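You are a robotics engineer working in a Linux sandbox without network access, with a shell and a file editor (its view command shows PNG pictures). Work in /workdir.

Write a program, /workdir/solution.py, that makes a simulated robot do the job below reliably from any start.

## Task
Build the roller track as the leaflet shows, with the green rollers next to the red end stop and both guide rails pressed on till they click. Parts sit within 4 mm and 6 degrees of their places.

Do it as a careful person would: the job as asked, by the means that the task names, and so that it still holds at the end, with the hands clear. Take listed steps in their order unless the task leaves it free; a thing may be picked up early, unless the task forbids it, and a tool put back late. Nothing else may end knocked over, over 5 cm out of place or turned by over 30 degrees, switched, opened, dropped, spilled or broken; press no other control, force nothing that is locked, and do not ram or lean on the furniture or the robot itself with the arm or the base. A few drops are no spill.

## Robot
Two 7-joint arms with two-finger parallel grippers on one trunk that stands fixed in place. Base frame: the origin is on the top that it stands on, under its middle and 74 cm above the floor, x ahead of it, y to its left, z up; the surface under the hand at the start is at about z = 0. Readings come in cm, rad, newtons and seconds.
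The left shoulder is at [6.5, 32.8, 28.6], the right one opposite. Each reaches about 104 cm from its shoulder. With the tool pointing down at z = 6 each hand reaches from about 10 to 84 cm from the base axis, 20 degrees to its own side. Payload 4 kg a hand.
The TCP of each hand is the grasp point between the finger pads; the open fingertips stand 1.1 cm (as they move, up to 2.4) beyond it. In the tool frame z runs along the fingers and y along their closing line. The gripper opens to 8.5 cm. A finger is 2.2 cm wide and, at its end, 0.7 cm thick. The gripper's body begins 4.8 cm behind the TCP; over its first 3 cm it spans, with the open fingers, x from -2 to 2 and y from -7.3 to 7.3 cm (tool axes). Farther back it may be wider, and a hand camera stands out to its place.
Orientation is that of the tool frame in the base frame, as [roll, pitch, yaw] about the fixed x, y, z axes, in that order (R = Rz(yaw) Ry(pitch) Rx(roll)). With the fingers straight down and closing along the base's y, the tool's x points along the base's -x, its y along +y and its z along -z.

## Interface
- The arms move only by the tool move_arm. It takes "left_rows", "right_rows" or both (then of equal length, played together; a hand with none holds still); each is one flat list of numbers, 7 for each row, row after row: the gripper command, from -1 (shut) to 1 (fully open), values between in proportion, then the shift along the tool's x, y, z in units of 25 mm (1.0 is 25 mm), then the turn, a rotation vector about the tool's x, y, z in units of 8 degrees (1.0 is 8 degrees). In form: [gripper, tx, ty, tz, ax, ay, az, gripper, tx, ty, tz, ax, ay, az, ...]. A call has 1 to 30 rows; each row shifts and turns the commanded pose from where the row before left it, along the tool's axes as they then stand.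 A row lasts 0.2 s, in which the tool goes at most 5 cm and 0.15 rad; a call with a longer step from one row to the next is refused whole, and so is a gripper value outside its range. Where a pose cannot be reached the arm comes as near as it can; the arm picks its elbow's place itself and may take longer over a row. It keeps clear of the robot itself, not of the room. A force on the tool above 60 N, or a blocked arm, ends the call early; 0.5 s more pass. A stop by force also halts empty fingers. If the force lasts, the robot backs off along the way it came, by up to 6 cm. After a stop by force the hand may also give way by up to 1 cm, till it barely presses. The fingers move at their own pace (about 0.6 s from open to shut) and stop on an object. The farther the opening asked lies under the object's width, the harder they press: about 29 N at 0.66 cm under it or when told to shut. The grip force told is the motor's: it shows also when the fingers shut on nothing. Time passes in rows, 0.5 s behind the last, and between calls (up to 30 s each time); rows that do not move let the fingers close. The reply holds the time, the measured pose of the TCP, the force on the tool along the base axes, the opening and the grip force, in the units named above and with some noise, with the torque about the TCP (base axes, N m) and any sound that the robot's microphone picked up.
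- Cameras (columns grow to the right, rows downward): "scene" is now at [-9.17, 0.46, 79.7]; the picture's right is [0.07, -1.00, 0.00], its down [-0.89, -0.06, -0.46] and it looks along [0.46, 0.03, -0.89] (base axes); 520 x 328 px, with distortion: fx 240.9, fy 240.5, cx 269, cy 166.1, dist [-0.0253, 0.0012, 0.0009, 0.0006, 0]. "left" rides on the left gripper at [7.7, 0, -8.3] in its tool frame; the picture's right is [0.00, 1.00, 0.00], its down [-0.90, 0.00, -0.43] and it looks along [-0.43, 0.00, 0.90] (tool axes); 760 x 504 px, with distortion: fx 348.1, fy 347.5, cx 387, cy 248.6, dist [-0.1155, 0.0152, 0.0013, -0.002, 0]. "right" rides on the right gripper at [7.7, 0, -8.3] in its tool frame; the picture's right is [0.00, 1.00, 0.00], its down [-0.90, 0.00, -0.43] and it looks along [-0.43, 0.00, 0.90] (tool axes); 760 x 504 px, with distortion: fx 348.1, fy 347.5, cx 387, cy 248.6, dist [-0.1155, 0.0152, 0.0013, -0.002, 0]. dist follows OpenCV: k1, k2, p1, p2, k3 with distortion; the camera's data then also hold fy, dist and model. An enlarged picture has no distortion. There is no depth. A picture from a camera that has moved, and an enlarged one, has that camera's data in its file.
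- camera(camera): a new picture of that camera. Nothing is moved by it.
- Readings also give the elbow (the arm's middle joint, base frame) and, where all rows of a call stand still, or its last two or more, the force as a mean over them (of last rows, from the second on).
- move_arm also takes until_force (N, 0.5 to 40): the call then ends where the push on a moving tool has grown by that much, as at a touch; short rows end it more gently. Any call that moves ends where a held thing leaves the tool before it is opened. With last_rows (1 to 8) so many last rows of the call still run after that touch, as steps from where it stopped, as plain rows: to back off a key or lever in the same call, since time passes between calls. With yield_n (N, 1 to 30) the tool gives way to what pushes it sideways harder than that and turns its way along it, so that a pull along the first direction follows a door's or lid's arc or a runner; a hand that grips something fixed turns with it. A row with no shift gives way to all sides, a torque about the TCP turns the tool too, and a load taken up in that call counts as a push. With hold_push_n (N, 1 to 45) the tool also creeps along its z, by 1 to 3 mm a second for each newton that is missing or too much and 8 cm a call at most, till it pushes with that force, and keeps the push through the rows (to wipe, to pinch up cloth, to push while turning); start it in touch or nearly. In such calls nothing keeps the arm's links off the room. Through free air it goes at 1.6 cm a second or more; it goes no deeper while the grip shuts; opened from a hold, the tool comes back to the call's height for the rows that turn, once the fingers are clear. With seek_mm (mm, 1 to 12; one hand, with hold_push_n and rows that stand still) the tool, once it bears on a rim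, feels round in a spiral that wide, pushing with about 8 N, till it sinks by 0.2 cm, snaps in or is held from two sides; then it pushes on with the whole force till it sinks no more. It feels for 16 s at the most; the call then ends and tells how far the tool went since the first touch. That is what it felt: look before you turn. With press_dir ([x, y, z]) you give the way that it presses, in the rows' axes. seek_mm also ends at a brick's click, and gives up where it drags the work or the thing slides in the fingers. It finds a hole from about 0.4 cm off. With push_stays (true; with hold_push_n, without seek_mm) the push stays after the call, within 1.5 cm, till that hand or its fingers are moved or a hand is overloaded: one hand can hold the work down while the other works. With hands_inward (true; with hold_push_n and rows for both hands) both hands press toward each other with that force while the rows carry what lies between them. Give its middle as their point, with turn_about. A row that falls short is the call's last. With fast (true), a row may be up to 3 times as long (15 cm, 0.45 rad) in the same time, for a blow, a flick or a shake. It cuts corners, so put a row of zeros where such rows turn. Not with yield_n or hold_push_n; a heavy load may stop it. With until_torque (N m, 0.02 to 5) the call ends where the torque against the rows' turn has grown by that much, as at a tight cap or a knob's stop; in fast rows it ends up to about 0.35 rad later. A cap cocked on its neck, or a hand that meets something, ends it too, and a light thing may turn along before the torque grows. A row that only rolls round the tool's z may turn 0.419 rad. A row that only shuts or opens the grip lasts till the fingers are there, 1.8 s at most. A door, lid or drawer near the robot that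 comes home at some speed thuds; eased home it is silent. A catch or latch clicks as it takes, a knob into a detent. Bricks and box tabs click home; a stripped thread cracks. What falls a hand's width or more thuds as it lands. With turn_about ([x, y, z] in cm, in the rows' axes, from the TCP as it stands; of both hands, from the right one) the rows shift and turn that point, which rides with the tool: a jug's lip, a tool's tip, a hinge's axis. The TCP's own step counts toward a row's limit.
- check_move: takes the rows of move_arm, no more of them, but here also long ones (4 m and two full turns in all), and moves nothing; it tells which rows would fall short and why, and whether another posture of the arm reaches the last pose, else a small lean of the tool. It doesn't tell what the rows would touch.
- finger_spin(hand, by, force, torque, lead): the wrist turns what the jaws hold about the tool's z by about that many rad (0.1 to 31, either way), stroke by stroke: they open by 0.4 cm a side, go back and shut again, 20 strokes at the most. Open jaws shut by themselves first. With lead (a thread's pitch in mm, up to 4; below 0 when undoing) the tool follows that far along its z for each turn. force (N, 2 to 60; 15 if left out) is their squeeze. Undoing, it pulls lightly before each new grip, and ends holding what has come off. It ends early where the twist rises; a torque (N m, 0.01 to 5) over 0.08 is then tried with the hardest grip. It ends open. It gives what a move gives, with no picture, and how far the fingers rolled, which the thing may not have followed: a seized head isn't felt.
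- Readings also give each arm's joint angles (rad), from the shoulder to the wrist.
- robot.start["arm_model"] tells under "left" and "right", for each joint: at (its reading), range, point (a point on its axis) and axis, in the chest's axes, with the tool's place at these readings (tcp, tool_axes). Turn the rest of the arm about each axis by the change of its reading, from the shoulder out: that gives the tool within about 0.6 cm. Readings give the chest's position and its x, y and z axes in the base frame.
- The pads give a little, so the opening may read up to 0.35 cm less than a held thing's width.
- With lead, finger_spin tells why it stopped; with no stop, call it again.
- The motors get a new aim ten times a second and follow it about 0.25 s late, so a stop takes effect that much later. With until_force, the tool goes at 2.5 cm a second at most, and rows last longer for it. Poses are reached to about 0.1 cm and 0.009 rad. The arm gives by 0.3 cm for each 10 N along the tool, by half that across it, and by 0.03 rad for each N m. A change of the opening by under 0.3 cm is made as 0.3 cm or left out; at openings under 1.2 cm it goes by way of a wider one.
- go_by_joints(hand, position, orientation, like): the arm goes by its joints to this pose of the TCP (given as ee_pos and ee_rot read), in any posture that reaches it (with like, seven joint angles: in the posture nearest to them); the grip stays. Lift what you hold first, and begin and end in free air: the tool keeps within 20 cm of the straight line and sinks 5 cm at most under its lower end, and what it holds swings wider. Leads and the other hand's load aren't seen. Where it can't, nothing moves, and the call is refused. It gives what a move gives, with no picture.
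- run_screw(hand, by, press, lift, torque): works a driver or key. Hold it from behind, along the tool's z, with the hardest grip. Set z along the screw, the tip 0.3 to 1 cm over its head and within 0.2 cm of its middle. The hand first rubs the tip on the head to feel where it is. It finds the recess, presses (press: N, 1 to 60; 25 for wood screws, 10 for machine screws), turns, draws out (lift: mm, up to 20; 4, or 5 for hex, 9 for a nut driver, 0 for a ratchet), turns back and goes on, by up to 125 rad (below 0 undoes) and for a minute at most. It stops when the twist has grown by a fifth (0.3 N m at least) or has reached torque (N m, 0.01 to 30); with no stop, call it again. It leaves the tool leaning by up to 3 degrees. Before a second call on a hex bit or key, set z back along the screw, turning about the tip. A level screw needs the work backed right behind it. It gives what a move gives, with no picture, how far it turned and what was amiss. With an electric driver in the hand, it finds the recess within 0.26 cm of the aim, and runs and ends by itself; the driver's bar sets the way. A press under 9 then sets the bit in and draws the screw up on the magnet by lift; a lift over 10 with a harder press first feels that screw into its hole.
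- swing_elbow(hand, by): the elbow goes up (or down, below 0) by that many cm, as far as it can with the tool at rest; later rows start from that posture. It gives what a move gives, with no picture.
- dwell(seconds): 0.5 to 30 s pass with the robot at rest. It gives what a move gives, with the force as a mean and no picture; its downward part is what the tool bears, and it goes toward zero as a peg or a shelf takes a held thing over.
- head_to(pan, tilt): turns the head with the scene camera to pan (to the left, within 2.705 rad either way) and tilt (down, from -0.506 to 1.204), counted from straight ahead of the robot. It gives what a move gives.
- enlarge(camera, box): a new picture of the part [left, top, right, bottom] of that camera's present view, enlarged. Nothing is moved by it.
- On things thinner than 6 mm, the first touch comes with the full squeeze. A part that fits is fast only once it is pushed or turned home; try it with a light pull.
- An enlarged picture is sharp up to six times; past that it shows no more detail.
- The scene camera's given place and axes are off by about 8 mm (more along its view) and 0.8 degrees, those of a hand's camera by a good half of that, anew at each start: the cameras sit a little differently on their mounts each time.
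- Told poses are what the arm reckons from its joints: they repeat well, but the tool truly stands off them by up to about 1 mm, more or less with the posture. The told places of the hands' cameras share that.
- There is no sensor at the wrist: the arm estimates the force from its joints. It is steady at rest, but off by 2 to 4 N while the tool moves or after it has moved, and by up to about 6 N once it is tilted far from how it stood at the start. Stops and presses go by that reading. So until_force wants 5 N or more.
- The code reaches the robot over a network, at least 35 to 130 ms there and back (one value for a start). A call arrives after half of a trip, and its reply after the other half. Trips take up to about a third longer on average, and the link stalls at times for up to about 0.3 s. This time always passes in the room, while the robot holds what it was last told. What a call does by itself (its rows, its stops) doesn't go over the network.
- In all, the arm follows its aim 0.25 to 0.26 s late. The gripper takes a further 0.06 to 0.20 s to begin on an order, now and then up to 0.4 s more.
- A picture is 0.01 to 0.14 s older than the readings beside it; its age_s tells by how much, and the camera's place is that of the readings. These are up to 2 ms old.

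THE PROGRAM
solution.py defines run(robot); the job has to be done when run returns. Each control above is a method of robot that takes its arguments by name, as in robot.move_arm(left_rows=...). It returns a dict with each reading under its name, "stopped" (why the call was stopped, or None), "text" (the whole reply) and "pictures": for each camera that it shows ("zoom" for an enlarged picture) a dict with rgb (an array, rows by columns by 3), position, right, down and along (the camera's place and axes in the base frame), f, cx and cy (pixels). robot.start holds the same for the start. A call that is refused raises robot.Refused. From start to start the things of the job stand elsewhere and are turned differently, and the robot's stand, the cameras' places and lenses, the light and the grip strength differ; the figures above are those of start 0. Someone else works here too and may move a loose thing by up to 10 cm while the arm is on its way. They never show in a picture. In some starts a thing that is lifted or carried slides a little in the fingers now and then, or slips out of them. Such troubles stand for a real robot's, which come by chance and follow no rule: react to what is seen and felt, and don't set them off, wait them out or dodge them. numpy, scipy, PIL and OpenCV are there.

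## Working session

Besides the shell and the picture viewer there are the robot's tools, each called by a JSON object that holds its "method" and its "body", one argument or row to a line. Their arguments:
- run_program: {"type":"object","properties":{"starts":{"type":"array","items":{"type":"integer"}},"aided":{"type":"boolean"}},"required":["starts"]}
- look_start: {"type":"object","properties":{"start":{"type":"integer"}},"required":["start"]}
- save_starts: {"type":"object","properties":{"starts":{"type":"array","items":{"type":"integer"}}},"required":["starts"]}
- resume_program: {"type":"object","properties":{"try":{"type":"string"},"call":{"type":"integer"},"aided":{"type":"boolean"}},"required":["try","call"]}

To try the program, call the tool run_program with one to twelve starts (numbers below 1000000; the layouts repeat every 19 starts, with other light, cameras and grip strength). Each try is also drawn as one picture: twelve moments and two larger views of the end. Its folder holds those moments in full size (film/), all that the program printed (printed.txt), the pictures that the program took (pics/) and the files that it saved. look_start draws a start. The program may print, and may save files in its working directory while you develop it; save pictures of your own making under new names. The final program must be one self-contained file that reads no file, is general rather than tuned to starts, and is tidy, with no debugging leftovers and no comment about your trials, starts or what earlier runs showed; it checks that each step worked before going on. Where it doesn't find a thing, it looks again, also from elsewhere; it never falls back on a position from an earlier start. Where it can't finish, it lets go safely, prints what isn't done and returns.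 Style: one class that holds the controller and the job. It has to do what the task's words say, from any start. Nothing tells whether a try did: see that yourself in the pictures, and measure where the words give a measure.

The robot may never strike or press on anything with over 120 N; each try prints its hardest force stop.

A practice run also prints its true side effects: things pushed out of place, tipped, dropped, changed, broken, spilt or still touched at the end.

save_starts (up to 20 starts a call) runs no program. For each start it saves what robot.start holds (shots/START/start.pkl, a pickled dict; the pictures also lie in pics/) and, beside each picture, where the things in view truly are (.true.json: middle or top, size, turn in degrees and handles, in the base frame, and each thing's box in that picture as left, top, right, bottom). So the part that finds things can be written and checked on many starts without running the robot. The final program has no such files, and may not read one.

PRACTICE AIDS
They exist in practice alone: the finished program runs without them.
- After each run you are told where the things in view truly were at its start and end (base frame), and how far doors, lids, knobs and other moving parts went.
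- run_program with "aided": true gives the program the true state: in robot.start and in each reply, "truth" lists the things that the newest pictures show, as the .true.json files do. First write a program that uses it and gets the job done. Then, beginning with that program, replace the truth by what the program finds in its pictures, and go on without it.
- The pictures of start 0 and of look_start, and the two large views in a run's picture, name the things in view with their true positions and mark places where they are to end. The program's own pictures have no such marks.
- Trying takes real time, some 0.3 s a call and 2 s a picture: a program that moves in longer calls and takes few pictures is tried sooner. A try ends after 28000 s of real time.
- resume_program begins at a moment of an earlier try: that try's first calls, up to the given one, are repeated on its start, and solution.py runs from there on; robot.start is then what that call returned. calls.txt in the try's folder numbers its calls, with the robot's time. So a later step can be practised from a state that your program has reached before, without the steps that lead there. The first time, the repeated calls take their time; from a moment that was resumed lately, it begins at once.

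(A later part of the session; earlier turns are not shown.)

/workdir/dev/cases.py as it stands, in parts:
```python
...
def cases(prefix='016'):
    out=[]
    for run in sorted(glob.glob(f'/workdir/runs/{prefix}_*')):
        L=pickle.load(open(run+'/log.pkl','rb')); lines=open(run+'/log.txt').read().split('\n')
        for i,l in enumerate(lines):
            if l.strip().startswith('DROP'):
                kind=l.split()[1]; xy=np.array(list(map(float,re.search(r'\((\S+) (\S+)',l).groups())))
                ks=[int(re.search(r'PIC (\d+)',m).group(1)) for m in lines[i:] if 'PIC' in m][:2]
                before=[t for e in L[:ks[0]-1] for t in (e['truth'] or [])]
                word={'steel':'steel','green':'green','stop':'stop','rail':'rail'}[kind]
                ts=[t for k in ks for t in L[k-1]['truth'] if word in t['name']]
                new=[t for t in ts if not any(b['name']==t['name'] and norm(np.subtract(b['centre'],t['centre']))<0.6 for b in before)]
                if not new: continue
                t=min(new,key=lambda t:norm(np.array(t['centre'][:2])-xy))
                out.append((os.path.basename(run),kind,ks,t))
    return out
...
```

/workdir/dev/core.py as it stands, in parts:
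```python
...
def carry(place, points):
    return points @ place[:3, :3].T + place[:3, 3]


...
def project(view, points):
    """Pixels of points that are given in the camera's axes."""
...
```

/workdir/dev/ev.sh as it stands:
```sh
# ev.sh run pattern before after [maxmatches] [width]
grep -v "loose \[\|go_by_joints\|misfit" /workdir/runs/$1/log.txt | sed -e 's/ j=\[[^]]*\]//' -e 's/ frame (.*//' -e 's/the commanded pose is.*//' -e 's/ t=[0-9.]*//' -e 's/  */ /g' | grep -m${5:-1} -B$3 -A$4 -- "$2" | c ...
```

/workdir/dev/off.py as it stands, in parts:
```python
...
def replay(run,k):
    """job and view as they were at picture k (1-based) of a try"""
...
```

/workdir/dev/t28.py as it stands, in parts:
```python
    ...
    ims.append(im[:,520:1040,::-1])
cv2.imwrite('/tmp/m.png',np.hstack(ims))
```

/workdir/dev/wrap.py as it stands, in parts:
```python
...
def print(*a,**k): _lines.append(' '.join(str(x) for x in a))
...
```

```bash
cd /workdir; sh dev/ev.sh 031_start3 "forced stop" 0 90 1 130 | grep -v "move_arm\|STEP\|SURVEY" | cut -c1-100 | head -42; cd dev; cat > t30.py <<'E'
from off import *
import re
txt=open('/workdir/runs/031_start3/log.txt').read(); txt=txt[txt.index('forced stop'):]
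ks=[int(x) for x in re.findall(r'PIC (\d+)',txt)][:3]
ims=[]
for k in ks:
    J,v=replay('031_start3',k)
    c=project(v,carry(inv(v.pose),np.array([43.5,23.8,5.6]))).astype(int)
    im=np.pad(np.clip(v.image,0,255).astype(np.uint8),((150,150),(150,150),(0,0)))[c[1]:c[1]+300,c[0]:c[0]+300]
    ims.append(cv2.resize(im,None,fx=1.6,fy=1.6)[...,::-1])
cv2.imwrite('/tmp/m.png',np.hstack(ims)); print(ks)
E
OMP_NUM_THREADS=1 python3 t30.py
```

```text
Setback: forced stop
 TRUTH end stop (43.5, 23.8, 5.6) -90.0 90 (1.2, 10.0)
 [319] PIC 91 left (26.96 14.10 21.00 | -0.1 -0.1 89.9)
 [321] PIC 92 left (39.03 20.06 21.00 | -0.0 -0.1 89.9)
 stop (43.53 23.85 5.63 | 89.4 42.7 89.3) share 0.88 col 1.00 ok
 take left stop (43.53 23.85 5.63 | -89.4 -42.7 -90.7) grip (-3.70 -1.50 0.00 | 90.0 0.0 -0.0) open 
 [326] PIC 93 left (43.55 32.71 9.74 | 0.4 -42.9 -90.6)
 stop (43.51 23.80 5.59 | -89.4 -42.7 -90.5) share 0.90 col 0.76 ok
 [330] PIC 94 left (43.51 27.54 4.21 | 0.4 -42.9 -90.6)
 stop (43.52 23.77 5.61 | -89.5 -42.8 -90.4) share 1.10 col 0.06 NO
Setback: the end stop is not where it was
 [335] PIC 95 left (26.97 24.55 20.96 | -0.0 -0.1 89.9)
 [337] PIC 96 left (39.03 30.57 20.98 | 0.2 -0.1 90.0)
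 stop (43.54 23.84 5.82 | 87.1 43.3 88.7) share 0.83 col 1.00 ok
 take left stop (43.54 23.84 5.82 | -87.1 -43.3 -91.3) grip (-3.70 -1.50 0.00 | 90.0 0.0 -0.0) open 
 [342] PIC 97 left (43.33 32.67 9.81 | 3.0 -43.5 -91.4)
 stop (43.53 23.81 5.65 | -87.2 -43.3 -90.4) share 0.94 col 0.79 ok
 [345] PIC 98 left (43.48 27.47 4.17 | 2.9 -43.2 -90.6)
 stop (43.52 23.76 5.63 | -87.3 -43.2 -90.5) share 0.97 col 0.09 NO
Setback: the end stop is not where it was
 [350] PIC 99 left (27.00 24.48 20.99 | 0.0 -0.1 90.2)
 [352] PIC 100 left (38.98 30.54 21.00 | 0.1 -0.1 90.2)
 stop (43.57 23.86 5.65 | 87.8 43.1 89.0) share 0.88 col 1.00 ok
 take left stop (43.57 23.86 5.65 | -87.8 -43.1 -91.0) grip (-3.70 -1.50 0.00 | 90.0 0.0 -0.0) open 
 [357] PIC 101 left (43.39 32.69 9.67 | 1.9 -43.1 -90.6)
 stop (43.52 23.77 5.62 | -87.9 -43.1 -90.4) share 0.97 col 0.78 ok
 [360] PIC 102 left (43.46 27.41 4.15 | 1.9 -43.1 -90.2)
 stop (43.47 23.72 5.63 | -88.0 -43.1 -90.5) share 1.02 col 0.09 NO
Setback: the end stop is not where it was
 [365] PIC 103 left (27.05 24.41 20.94 | -0.1 -0.2 90.0)
 [367] PIC 104 left (39.02 30.39 21.04 | -0.1 -0.2 90.0)
 stop (43.52 23.82 5.87 | 86.0 43.6 88.4) share 0.84 col 1.00 ok
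 take left stop (43.52 23.82 5.87 | -86.0 -43.6 -91.6) grip (-3.70 -1.50 0.00 | 90.0 0.0 -0.0) open 
 [372] PIC 105 left (43.15 32.69 9.83 | 3.8 -43.7 -91.3)
 stop (43.53 23.82 5.69 | -86.0 -43.5 -90.5) share 0.83 col 0.82 ok
 [375] PIC 106 left (43.47 27.54 4.26 | 3.8 -43.8 -90.4)
 stop (43.51 23.74 5.66 | -86.1 -43.5 -90.5) share 0.83 col 0.11 NO
Setback: the end stop is not where it was
 [380] PIC 107 left (27.01 24.56 21.06 | 0.0 -0.2 90.0)
 [382] PIC 108 left (39.09 30.59 20.99 | 0.2 0.4 89.9)
 stop (43.53 23.83 5.81 | 87.5 43.4 88.6) share 0.85 col 1.00 ok
 take left stop (43.53 23.83 5.81 | -87.5 -43.4 -91.4) grip (-3.70 -1.50 0.00 | 90.0 0.0 -0.0) open 
[91, 92, 93]
```

View /tmp/m.png

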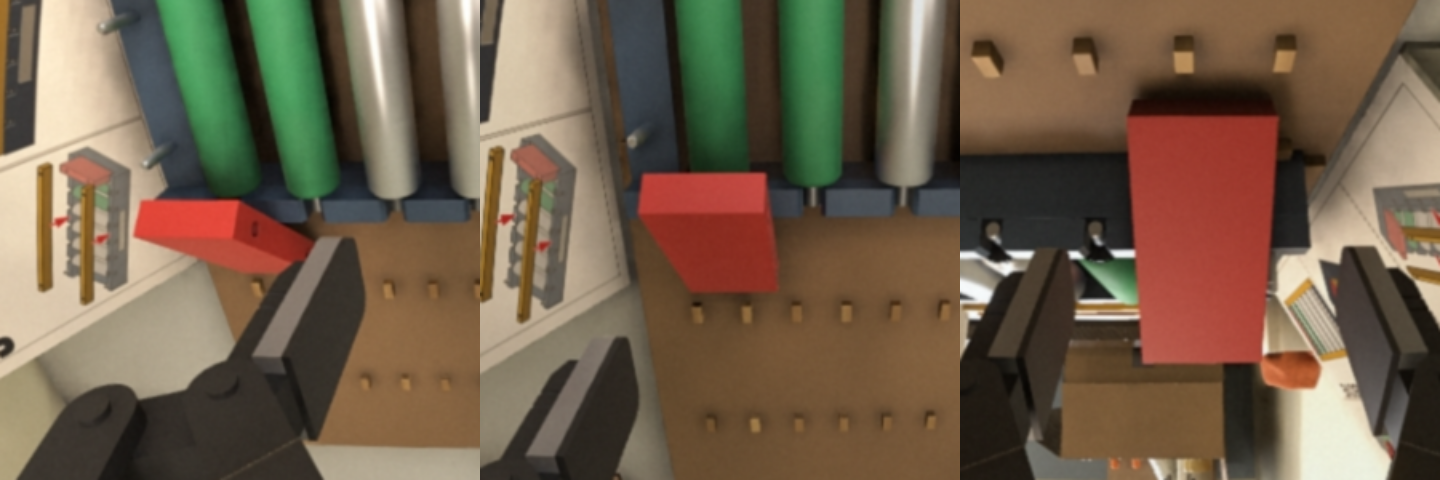

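```bash
cd /workdir; wc -l dev/core.py; sed -n 1,420p dev/core.py
```

```text
1245 dev/core.py
"""Builds the roller track: steel rollers, green rollers, end stop, guide rails.

Lengths are in cm. A pose is a 4 x 4 matrix. A part's own axes are x along its
length, y across it and z along its holes, with the origin in its middle; the
frame's origin is under its middle, with x toward the end stop.
"""
import itertools
import re
from functools import partial
from types import SimpleNamespace

import cv2
import numpy as np
from numpy.linalg import inv, norm
from scipy.optimize import least_squares
from scipy.spatial.distance import cdist
from scipy.spatial.transform import Rotation

HANDS = ('left', 'right')
SIDE = {'left': 1, 'right': -1}
SHOULDER = np.array([6.3, 33.0, 28.6])
UPPER_ARM, FOREARM, HAND_LENGTH = 42.1, 31.4, 31.0
FULL_OPENING = 8.52
BOARD_THICKNESS = 1.2
TRANSIT = 15.0                  # an empty hand travels with its TCP at least this high
TOUCH = 7.0                     # N

HALF = {'steel': (6.02, 1.4, 1.4), 'green': (6.02, 1.4, 1.4), 'stop': (5.5, 0.9, 2.5),
        'rail': (15.3, 0.7, 1.1), 'frame': (15.5, 7.6, 2.2)}
NAME = {'steel': 'steel roller', 'green': 'green roller', 'stop': 'end stop', 'rail': 'guide rail'}
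ROLLERS = ('steel', 'green')
HOLE_AT = {'stop': 3.5, 'rail': 13.8}
HOLE_RADIUS = {'stop': 0.388, 'rail': 0.356}
AXLE_END, AXLE_RADIUS, TIP_RADIUS, CAP_RADIUS, CHAMFER = 7.41, 0.395, 0.3, 1.15, 0.28
WALL_IN, BAR_IN, SLOT_FLOOR, WALL_TOP, PIN_TOP = 6.2, 13.05, 3.0, 4.4, 5.7
SLOTS = 4.36 * (np.arange(6) - 2.5)
RAIL_AT, STOP_AT = 6.9, 14.3
AXLE_HEIGHT = 3.37

# Per kind: the TCP's places along the part, its height over the part's middle and the tool's leans
# in degrees, each with the first choice first; for a part that is upright and for one on its side.
ROLLER_GRIP = ((0, -1.5, -3, -4.6), 1.5, (0, 15, -15, 28))
GRIP = {'steel': ROLLER_GRIP, 'green': ROLLER_GRIP, 'stop': ((0, -1.5, -3), 2.7, (22, 30, 10, 0, -15)),
        'rail': ((-6.6, -5.4, -8, -9.5), 2.0, (0, 12, 24))}
SIDE_GRIP = {'stop': ((-3.7,), 1.5, (0, -15)), 'rail': ((-7.3, -9), 1.95, (0, 12, -12))}
TAKEOVER_AT = {'stop': -1.7, 'rail': -7.3}
MEETING = (35, 0, 20)           # where one hand passes a part to the other


def pose(position=(0, 0, 0), yaw=0.0, pitch=0.0, roll=0.0):
    """A pose from a position and angles in degrees."""
    result = np.eye(4)
    result[:3, :3] = Rotation.from_euler('xyz', [roll, pitch, yaw], degrees=True).as_matrix()
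    result[:3, 3] = position
    return result


def twist(values):
    """A pose from a shift and a rotation vector."""
    result = np.eye(4)
    result[:3, :3] = Rotation.from_rotvec(values[3:6]).as_matrix()
    result[:3, 3] = values[:3]
    return result


DOWN = pose(pitch=180)
ABOUT_FACE = pose(yaw=180)
UPRIGHT, ON_SIDE = np.eye(4), pose(roll=90)     # the stances: turns to axes whose z is up as the part lies
EITHER_WAY = (np.eye(4), ABOUT_FACE)

# The leaflet's steps: the kind of part and its seat in the frame's axes.
STEPS = ([('steel', pose((x, 0, AXLE_HEIGHT), 90)) for x in SLOTS[:4]]
         + [('green', pose((x, 0, AXLE_HEIGHT), 90)) for x in SLOTS[4:]]
         + [('stop', pose((STOP_AT, 0, SLOT_FLOOR + HALF['stop'][2]), 90))]
         + [('rail', pose((0, y, WALL_TOP + HALF['rail'][2]))) for y in (RAIL_AT, -RAIL_AT)])
# How far above its seat a part first meets the frame or a pin.
ENTRY = {'steel': 2.6, 'green': 2.6, 'stop': PIN_TOP - SLOT_FLOOR, 'rail': PIN_TOP - WALL_TOP}


def raised(place, height):
    return pose((0, 0, height)) @ place


def carry(place, points):
    return points @ place[:3, :3].T + place[:3, 3]


def turn_between(a, b):
    """The rotation vector from a to b, in a's axes."""
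    return Rotation.from_matrix(a[:3, :3].T @ b[:3, :3]).as_rotvec()


def heading(place):
    """The yaw in degrees, told by the y axis, so that it holds for a leaning tool too."""
    return np.degrees(np.arctan2(-place[0, 1], place[1, 1]))


def lying(middle, direction, roll=0.0):
    """The pose of a part whose length runs in a direction."""
    x, y, z = direction / norm(direction)
    return pose(middle, np.degrees(np.arctan2(y, x)), -np.degrees(np.arcsin(z)), roll)


def levelled(place):
    return lying(place[:3, 3], place[:3, 0] * [1, 1, 0])


def facing(place, eye):
    """A pose with the same origin and x axis, and its z axis as near as can be toward an eye."""
    along = place[:3, 0]
    across = np.cross(eye - place[:3, 3], along)
    across /= norm(across)
    result = place.copy()
    result[:3, :3] = np.array([along, across, np.cross(along, across)]).T
    return result


def twisted(place, about, values):
    """A pose after a twist that is given in the axes of another pose."""
    return about @ twist(values) @ inv(about) @ place


def half_height(kind, place):
    """How far a part reaches above and below its middle."""
    if kind in ROLLERS:
        return abs(place[2, 0]) * HALF[kind][0] + norm(place[2, 1:3]) * HALF[kind][1]
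    return np.abs(place[2, :3]) @ HALF[kind]


def width_of(kind, stance):
    return 2 * np.abs(stance[:3, 1]) @ HALF[kind]


def spine(kind, place):
    """Points along a part's long axis."""
    return carry(place, np.outer(np.linspace(-0.9, 0.9, 20), (HALF[kind][0], 0, 0)))


def wrap(angle, period=360):
    return (angle + period / 2) % period - period / 2


def other_than(hand):
    return HANDS[1 - HANDS.index(hand)]


def posture(hand, tool):
    """The joint angles, in degrees, that reach a pose of the tool with the elbow straight up."""
    wrist = tool[:3, 3] - HAND_LENGTH * tool[:3, 2] - SHOULDER * [1, SIDE[hand], 1]
    bend = np.arccos(np.clip((wrist @ wrist - UPPER_ARM ** 2 - FOREARM ** 2) / (2 * UPPER_ARM * FOREARM), -1, 1))
    stoop = (np.arctan2(norm(wrist[:2]), wrist[2])
             - np.arctan2(FOREARM * np.sin(bend), UPPER_ARM + FOREARM * np.cos(bend)))
    bearing, stoop, bend = np.degrees([np.arctan2(wrist[1], wrist[0]), stoop, bend])
    from_forearm = inv(pose(yaw=bearing, pitch=stoop + bend)) @ tool @ ABOUT_FACE
    spin, nod, roll = Rotation.from_matrix(from_forearm[:3, :3]).as_euler('ZYZ', degrees=True)
    return np.array([-SIDE[hand] * bearing, stoop, 0, bend, SIDE[hand] * spin, nod, SIDE[hand] * roll])


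def strain(hand, tool):
    """How awkward a pose of the tool is for an arm; over 100 where it is out of reach."""
    _, _, _, bend, spin, nod, roll = np.abs(posture(hand, tool))
    within_reach = 35 < bend < 142 and spin < 130 and 12 < nod < 102 and roll < 165
    camera_outward = max(tool[0, 0], 0) * ramp(tool[0, 3], 25, 45)
    return (100 * (not within_reach) + (roll / 100) ** 2 + 4 * ramp(bend, 130, 142) + 4 * ramp(-nod, -35, -12)
            + 30 * camera_outward)


def ramp(values, low, high):
    return np.clip((values - low) / (high - low), 0, 1)


def line(a, b, count):
    """Edge samples, as rows of point and direction, along a straight edge."""
    a, b = np.array(a, float), np.array(b, float)
    share = (np.arange(count) + 0.8) / (count + 0.6)
    return np.hstack([a + share[:, None] * (b - a), np.tile((b - a) / norm(b - a), (count, 1))])


def circle(centre, radius, count, axis=2):
    """Edge samples round a circle that is square to one of the axes."""
    angle = np.arange(count) * 2 * np.pi / count
    u, v = np.eye(3)[(axis + 1) % 3], np.eye(3)[(axis + 2) % 3]
    cos, sin = np.cos(angle)[:, None], np.sin(angle)[:, None]
    return np.hstack([centre + radius * (cos * u + sin * v), cos * v - sin * u])


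def flanks(a, b, radius, eye, count):
    """Edge samples along the two outlines of a cylinder, as seen from eye."""
    a, b = np.array(a, float), np.array(b, float)
    axis = (b - a) / norm(b - a)
    toward = eye - a - axis * ((eye - a) @ axis)
    sine = min(radius / norm(toward), 0.99)
    toward /= norm(toward)
    across = np.cross(axis, toward) * np.sqrt(1 - sine ** 2)
    shifts = (radius * (sine * toward + across), radius * (sine * toward - across))
    return np.vstack([line(a + shift, b + shift, count) for shift in shifts])


def solids(kind):
    """Boxes (low and high corner) that stand for a part where it hides something."""
    if kind != 'frame':
        return np.array([[np.negative(HALF[kind]), HALF[kind]]])
    length, width = HALF['frame'][:2]
    boxes = [[(BAR_IN, -WALL_IN, 0), (length, WALL_IN, SLOT_FLOOR)],
             [(-length, WALL_IN, 0), (length, width, SLOT_FLOOR)]]
    for a, b in zip(np.r_[-length, SLOTS + 0.65], np.r_[SLOTS - 0.65, length]):
        boxes.append([(a, WALL_IN, SLOT_FLOOR), (b, width, WALL_TOP)])
    boxes = np.array(boxes)
    return np.sort(np.vstack([boxes, boxes * [-1, -1, 1]]), axis=1)


def inside(kind, place, points):
    """Which of the points lie in a part."""
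    local = carry(inv(place), points)
    if kind in ROLLERS:
        radius = np.where(np.abs(local[:, 0]) < HALF[kind][0], HALF[kind][1], AXLE_RADIUS)
        return (np.abs(local[:, 0]) < AXLE_END) & (norm(local[:, 1:], axis=1) < radius)
    boxes = solids(kind)[:, None]
    return ((local > boxes[:, :, 0]) & (local < boxes[:, :, 1])).all(2).any(0)


def runs_through(kind, place, things):
    """Whether a part at a place would run through one of the things, given as (kind, pose)."""
    return any(inside(other, where, spine(kind, place)).sum() > 3 for other, where in things)


def hidden(eye, points, boxes):
    """Which of the points lie behind one of the boxes."""
    rays = points - eye
    length = norm(rays, axis=1, keepdims=True)
    rays = rays / length + 1e-9
    reach = (boxes[None] - eye) / rays[:, None, None]
    enter, leave = reach.min(2).max(2), reach.max(2).min(2)
    return (np.minimum(leave, length) - np.maximum(enter, 0) > 0.06).any(1)


def frame_edges(eye):
    length, width = HALF['frame'][:2]
    edges = []
    for s in (-1, 1):
        edges += [line((-12.5, s * WALL_IN, 0), (12.5, s * WALL_IN, 0), 16),
                  line((-12, s * width, 0), (12, s * width, 0), 16)]
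        for a, b in zip(np.r_[-length, SLOTS + 0.6], np.r_[SLOTS - 0.6, length]):
            edges += [line((a, s * y, WALL_TOP), (b, s * y, WALL_TOP), 5) for y in (WALL_IN, width)]
        for x in (-length, length):
            edges.append(line((x, s * WALL_IN, WALL_TOP), (x, s * width, WALL_TOP), 4))
        for x, sign in itertools.product(SLOTS, (-1, 1)):
            rim = x + sign * (0.45 if sign * (eye[0] - x) > 0 else 0.6)
            top = WALL_TOP - (0.2 if sign * (eye[0] - x) > 0 else 0.02)
            edges.append(line((rim, s * WALL_IN, top), (rim, s * width, top), 2))
        for x, z in itertools.product((BAR_IN, length), (0, SLOT_FLOOR)):
            edges.append(line((s * x, -WALL_IN, z), (s * x, WALL_IN, z), 12))
        for x, y, foot in ((HOLE_AT['rail'], RAIL_AT, WALL_TOP), (-HOLE_AT['rail'], RAIL_AT, WALL_TOP),
                           (STOP_AT, HOLE_AT['stop'], SLOT_FLOOR)):
            edges += [flanks((x, s * y, foot + 0.3), (x, s * y, PIN_TOP - 0.3), 0.28, eye, 4),
                      circle((x, s * y, PIN_TOP - 0.05), 0.2, 8)]
    edges = np.vstack(edges)
    return edges[~hidden(eye, edges[:, :3], solids('frame'))]


def roller_edges(eye):
    length, radius = HALF['steel'][:2]
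    edges = [flanks((0.8 - length, 0, 0), (length - 0.8, 0, 0), radius, eye, 22)]
    for s in (-1, 1):
        cap = (length, CAP_RADIUS) if s * eye[0] > length - 3 else (length - CHAMFER, radius - 0.02)
        tip_side = -1 if s * eye[0] > AXLE_END else 1
        for x, size, count, side in ((*cap, 32, 1), (AXLE_END, TIP_RADIUS, 14, tip_side)):
            rim = circle((s * x, 0, 0), size, count, axis=0)
            edges.append(rim[side * rim[:, 1:3] @ eye[1:] > 0.3 * size * norm(eye[1:])])
        edges.append(flanks((s * (length + 0.1), 0, 0), (s * (AXLE_END - 0.1), 0, 0), AXLE_RADIUS, eye, 5))
    edges = np.vstack(edges)
    body = np.array([[(-length, -1.25, -1.25), (length, 1.25, 1.25)]])
    return edges[~((np.abs(edges[:, 0]) > length + 0.01) & hidden(eye, edges[:, :3], body))]


def block_edges(kind, eye):
    x, y, z = HALF[kind]
    edges = []
    for a, b in itertools.product((-1, 1), repeat=2):
        edges += [line((-x, a * y, b * z), (x, a * y, b * z), int(20 + 4 * x)),
                  line((a * x, -y, b * z), (a * x, y, b * z), 8),
                  line((a * x, b * y, -z), (a * x, b * y, z), 16 if abs(eye[1]) > abs(eye[2]) else 5)]
    edges = np.vstack(edges)
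    edges = [edges[~hidden(eye, edges[:, :3], np.array([[(-x, -y, -z), (x, y, z)]]))]]
    if abs(eye[2]) > z + 2:
        edges += [circle((s * HOLE_AT[kind], 0, np.sign(eye[2]) * z), HOLE_RADIUS[kind], 16) for s in (-1, 1)]
    return np.vstack(edges)


def edges_of(kind, eye):
    """The edges that a part shows to an eye, in the part's axes."""
    if kind == 'frame':
        return frame_edges(eye)
    return roller_edges(eye) if kind in ROLLERS else block_edges(kind, eye)


def fingertip(opening):
    """How far the fingertips stand beyond the TCP."""
    return np.sqrt(5.7 ** 2 - (opening / 2 - 0.49) ** 2) - 3.24


def gripper_hulls(opening):
    """Convex point sets, in the tool's axes, that cover the gripper."""
    y, tip = opening / 2, fingertip(opening)
    knuckle = tip - 4.35
    outlines = ((1.2, [(y - 0.05, tip + 0.1), (y + 0.9, tip + 0.1), (y + 1.9, knuckle + 1.8),
                       (y + 1.9, knuckle), (y - 0.05, knuckle)]),
                (2.0, [(y + 0.15, knuckle + 0.6), (y + 3.3, knuckle + 0.4), (y + 5.5, -6.0),
                       (0.6 + y / 4, -6.0)]),
                (2.0, [(0, -5.5), (4, -5.5), (4, -7.0), (0, -7.0)]))
    return [np.array([(sx * x, sy * b, c) for sx in (-1, 1) for b, c in outline])
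            for x, outline in outlines for sy in (-1, 1)]


def gripper_points(opening):
    """Points, in the tool's axes, on the fingers, their linkage and the camera."""
    y, tip = opening / 2, fingertip(opening)
    outline = [(y + thickness, tip - back) for back, outer in ((0, 0.85), (1.2, 1.2), (2.5, 1.8), (4, 3.3))
               for thickness in (0, outer)] + [(y + 5.3, -6)]
    fingers = [(x, side * b, c) for x in (-1.2, 0, 1.2) for side in (-1, 1) for b, c in outline]
    return np.array(fingers + list(itertools.product((6, 10), (-4, 0, 4), (-7,))))


def project(view, points):
    """Pixels of points that are given in the camera's axes."""
    depth = np.maximum(points[..., 2], 1e-3)
    x, y = points[..., 0] / depth, points[..., 1] / depth
    square = np.minimum(x * x + y * y, 4.0)
    k1, k2, p1, p2, k3 = view.dist
    gain = 1 + square * (k1 + square * (k2 + square * k3))
    bent = np.stack([x * gain + 2 * p1 * x * y + p2 * (square + 2 * x * x),
                     y * gain + 2 * p2 * x * y + p1 * (square + 2 * y * y)], -1)
    return np.clip(bent * view.focal + view.centre, -1e4, 1e4)


def sample(image, pixels):
    """An image's values at a grid of pixels; zero outside of it."""
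    pixels = pixels.astype(np.float32)
    return cv2.remap(image, pixels[..., 0], pixels[..., 1], cv2.INTER_LINEAR)


def colour_maps(image):
    """How much each pixel looks like each kind of part, judged against the board's brown."""
    logs = np.log(image + 8)
    a, b = logs[..., 0] - logs[..., 1], logs[..., 2] - logs[..., 1]
    brown = (a > 0.14) & (a < 0.45) & (b > -0.55) & (b < -0.14) & (logs[..., 1] > 4)
    a, b = a - np.median(np.r_[a[brown], 0.26]), b - np.median(np.r_[b[brown], -0.29])
    cool = 0.76 * b - 0.65 * a
    green = ramp(-a - b, 0.4, 0.65) * ramp(-a, 0.25, 0.45)
    blue = ramp(cool, 0.38, 0.52) * ramp(b, 0.15, 0.3)
    maps = {'stop': ramp(a, 0.42, 0.62), 'green': green, 'frame': blue,
            'rail': ramp(-a - b, 0.2, 0.35) * ramp(a, -0.45, -0.35) * ramp(-b, 0, 0.1),
            'steel': ramp(cool, 0.08, 0.2) * (1 - green) * (1 - blue * ramp(-logs[..., 1], -5, -4.6))}
    return {kind: values.astype(np.float32) for kind, values in maps.items()}


def edge_field(image):
    """Per pixel, twice the angle of the colour gradient, as a vector that is long at an edge."""
    gx = cv2.Sobel(image, cv2.CV_32F, 1, 0) / 8
    gy = cv2.Sobel(image, cv2.CV_32F, 0, 1) / 8
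    field = np.dstack([(gx * gx - gy * gy).sum(2), 2 * (gx * gy).sum(2)])
    field = cv2.GaussianBlur(field, (0, 0), 0.8)
    return cv2.GaussianBlur(field / (norm(field, axis=2, keepdims=True) + 25), (0, 0), 1.2)


def find_edges(image, pixels, normals, radius):
    """Per pixel, the shift along its normal to the likeliest edge, and that edge's strength."""
    steps = np.arange(-radius - 1.5, radius + 1.51, 0.5)
    across = pixels[:, None] + steps[None, :, None] * normals[:, None]
    along = (normals[:, ::-1] * [1, -1])[:, None]
    profile = sum(sample(image, across + shift * along) for shift in (-1.5, 0, 1.5)) / 3
    slope = norm(profile[:, 2:] - profile[:, :-2], axis=2)
    inner = slope[:, 1:-1]
    peak = (inner >= slope[:, :-2]) & (inner > slope[:, 2:])
    merit = peak * np.sqrt(inner) * np.exp(-0.5 * (steps[2:-2] / (0.8 * radius)) ** 2)
    best, row = merit.argmax(1), np.arange(len(pixels))
    before, top, after = (slope[row, best + k] for k in range(3))
    fine = 0.25 * np.clip((before - after) / np.minimum(before - 2 * top + after, -1e-6), -1, 1)
    return steps[best + 2] + fine, top * peak.any(1)


class RollerTrackJob:
    """The controller of the two arms and their cameras, and the job that it does."""

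    def __init__(self, robot):
        self.robot = robot
        self.state = robot.start
        self.heard = []
        self.aim = {hand: self.tool(hand) for hand in HANDS}
        self.opening = {hand: FULL_OPENING for hand in HANDS}
        self.told_mount = {hand: inv(self.tool(hand)) @ self.camera_pose(robot.start['pictures'][hand])
                           for hand in HANDS}
        self.mount = dict(self.told_mount)
        self.frame = {}         # the frame's pose, as each hand measures it
        self.loose = []         # (kind, pose) of the parts last seen lying about
        self.fitted = {}        # step number -> (kind, pose in the frame's axes)
        self.clicked = set()    # the steps whose rail has clicked
        self.held = None        # the hand, kind, stance and pose in the tool's axes of the part in the fingers
        self.bad_grips = []     # the places of the TCP at which the fingers did not get round a part
        self.trouble = None     # the y of the working hand at the last setback
        self.parked = set()

    # ------------------------------------------------------------------ motion

    def call(self, control, **arguments):
        self.state = getattr(self.robot, control)(**arguments)
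        self.heard += re.findall(r'heard: (.*)', self.state['text'])

    def tool(self, hand):
        """The measured pose of a hand's TCP."""
        roll, pitch, yaw = np.degrees(self.state[hand + '_ee_rot'])
        return pose(self.state[hand + '_ee_pos'], yaw, pitch, roll)

    def move(self, hand, target, step=4.0, rest=0, **options):
        """Moves straight to target and rests there for some rows; gives why it was stopped, or None."""
        start = self.aim[hand]
        shift, turn = start[:3, :3].T @ (target[:3, 3] - start[:3, 3]), turn_between(start, target)
        count = int(max(1, np.ceil(norm(shift) / step), np.ceil(norm(turn) / 0.13)))
        grip = 2 * self.opening[hand] / FULL_OPENING - 1
        rows = [[grip, *Rotation.from_rotvec(-turn * row / count).apply(shift) / count / 2.5,
```

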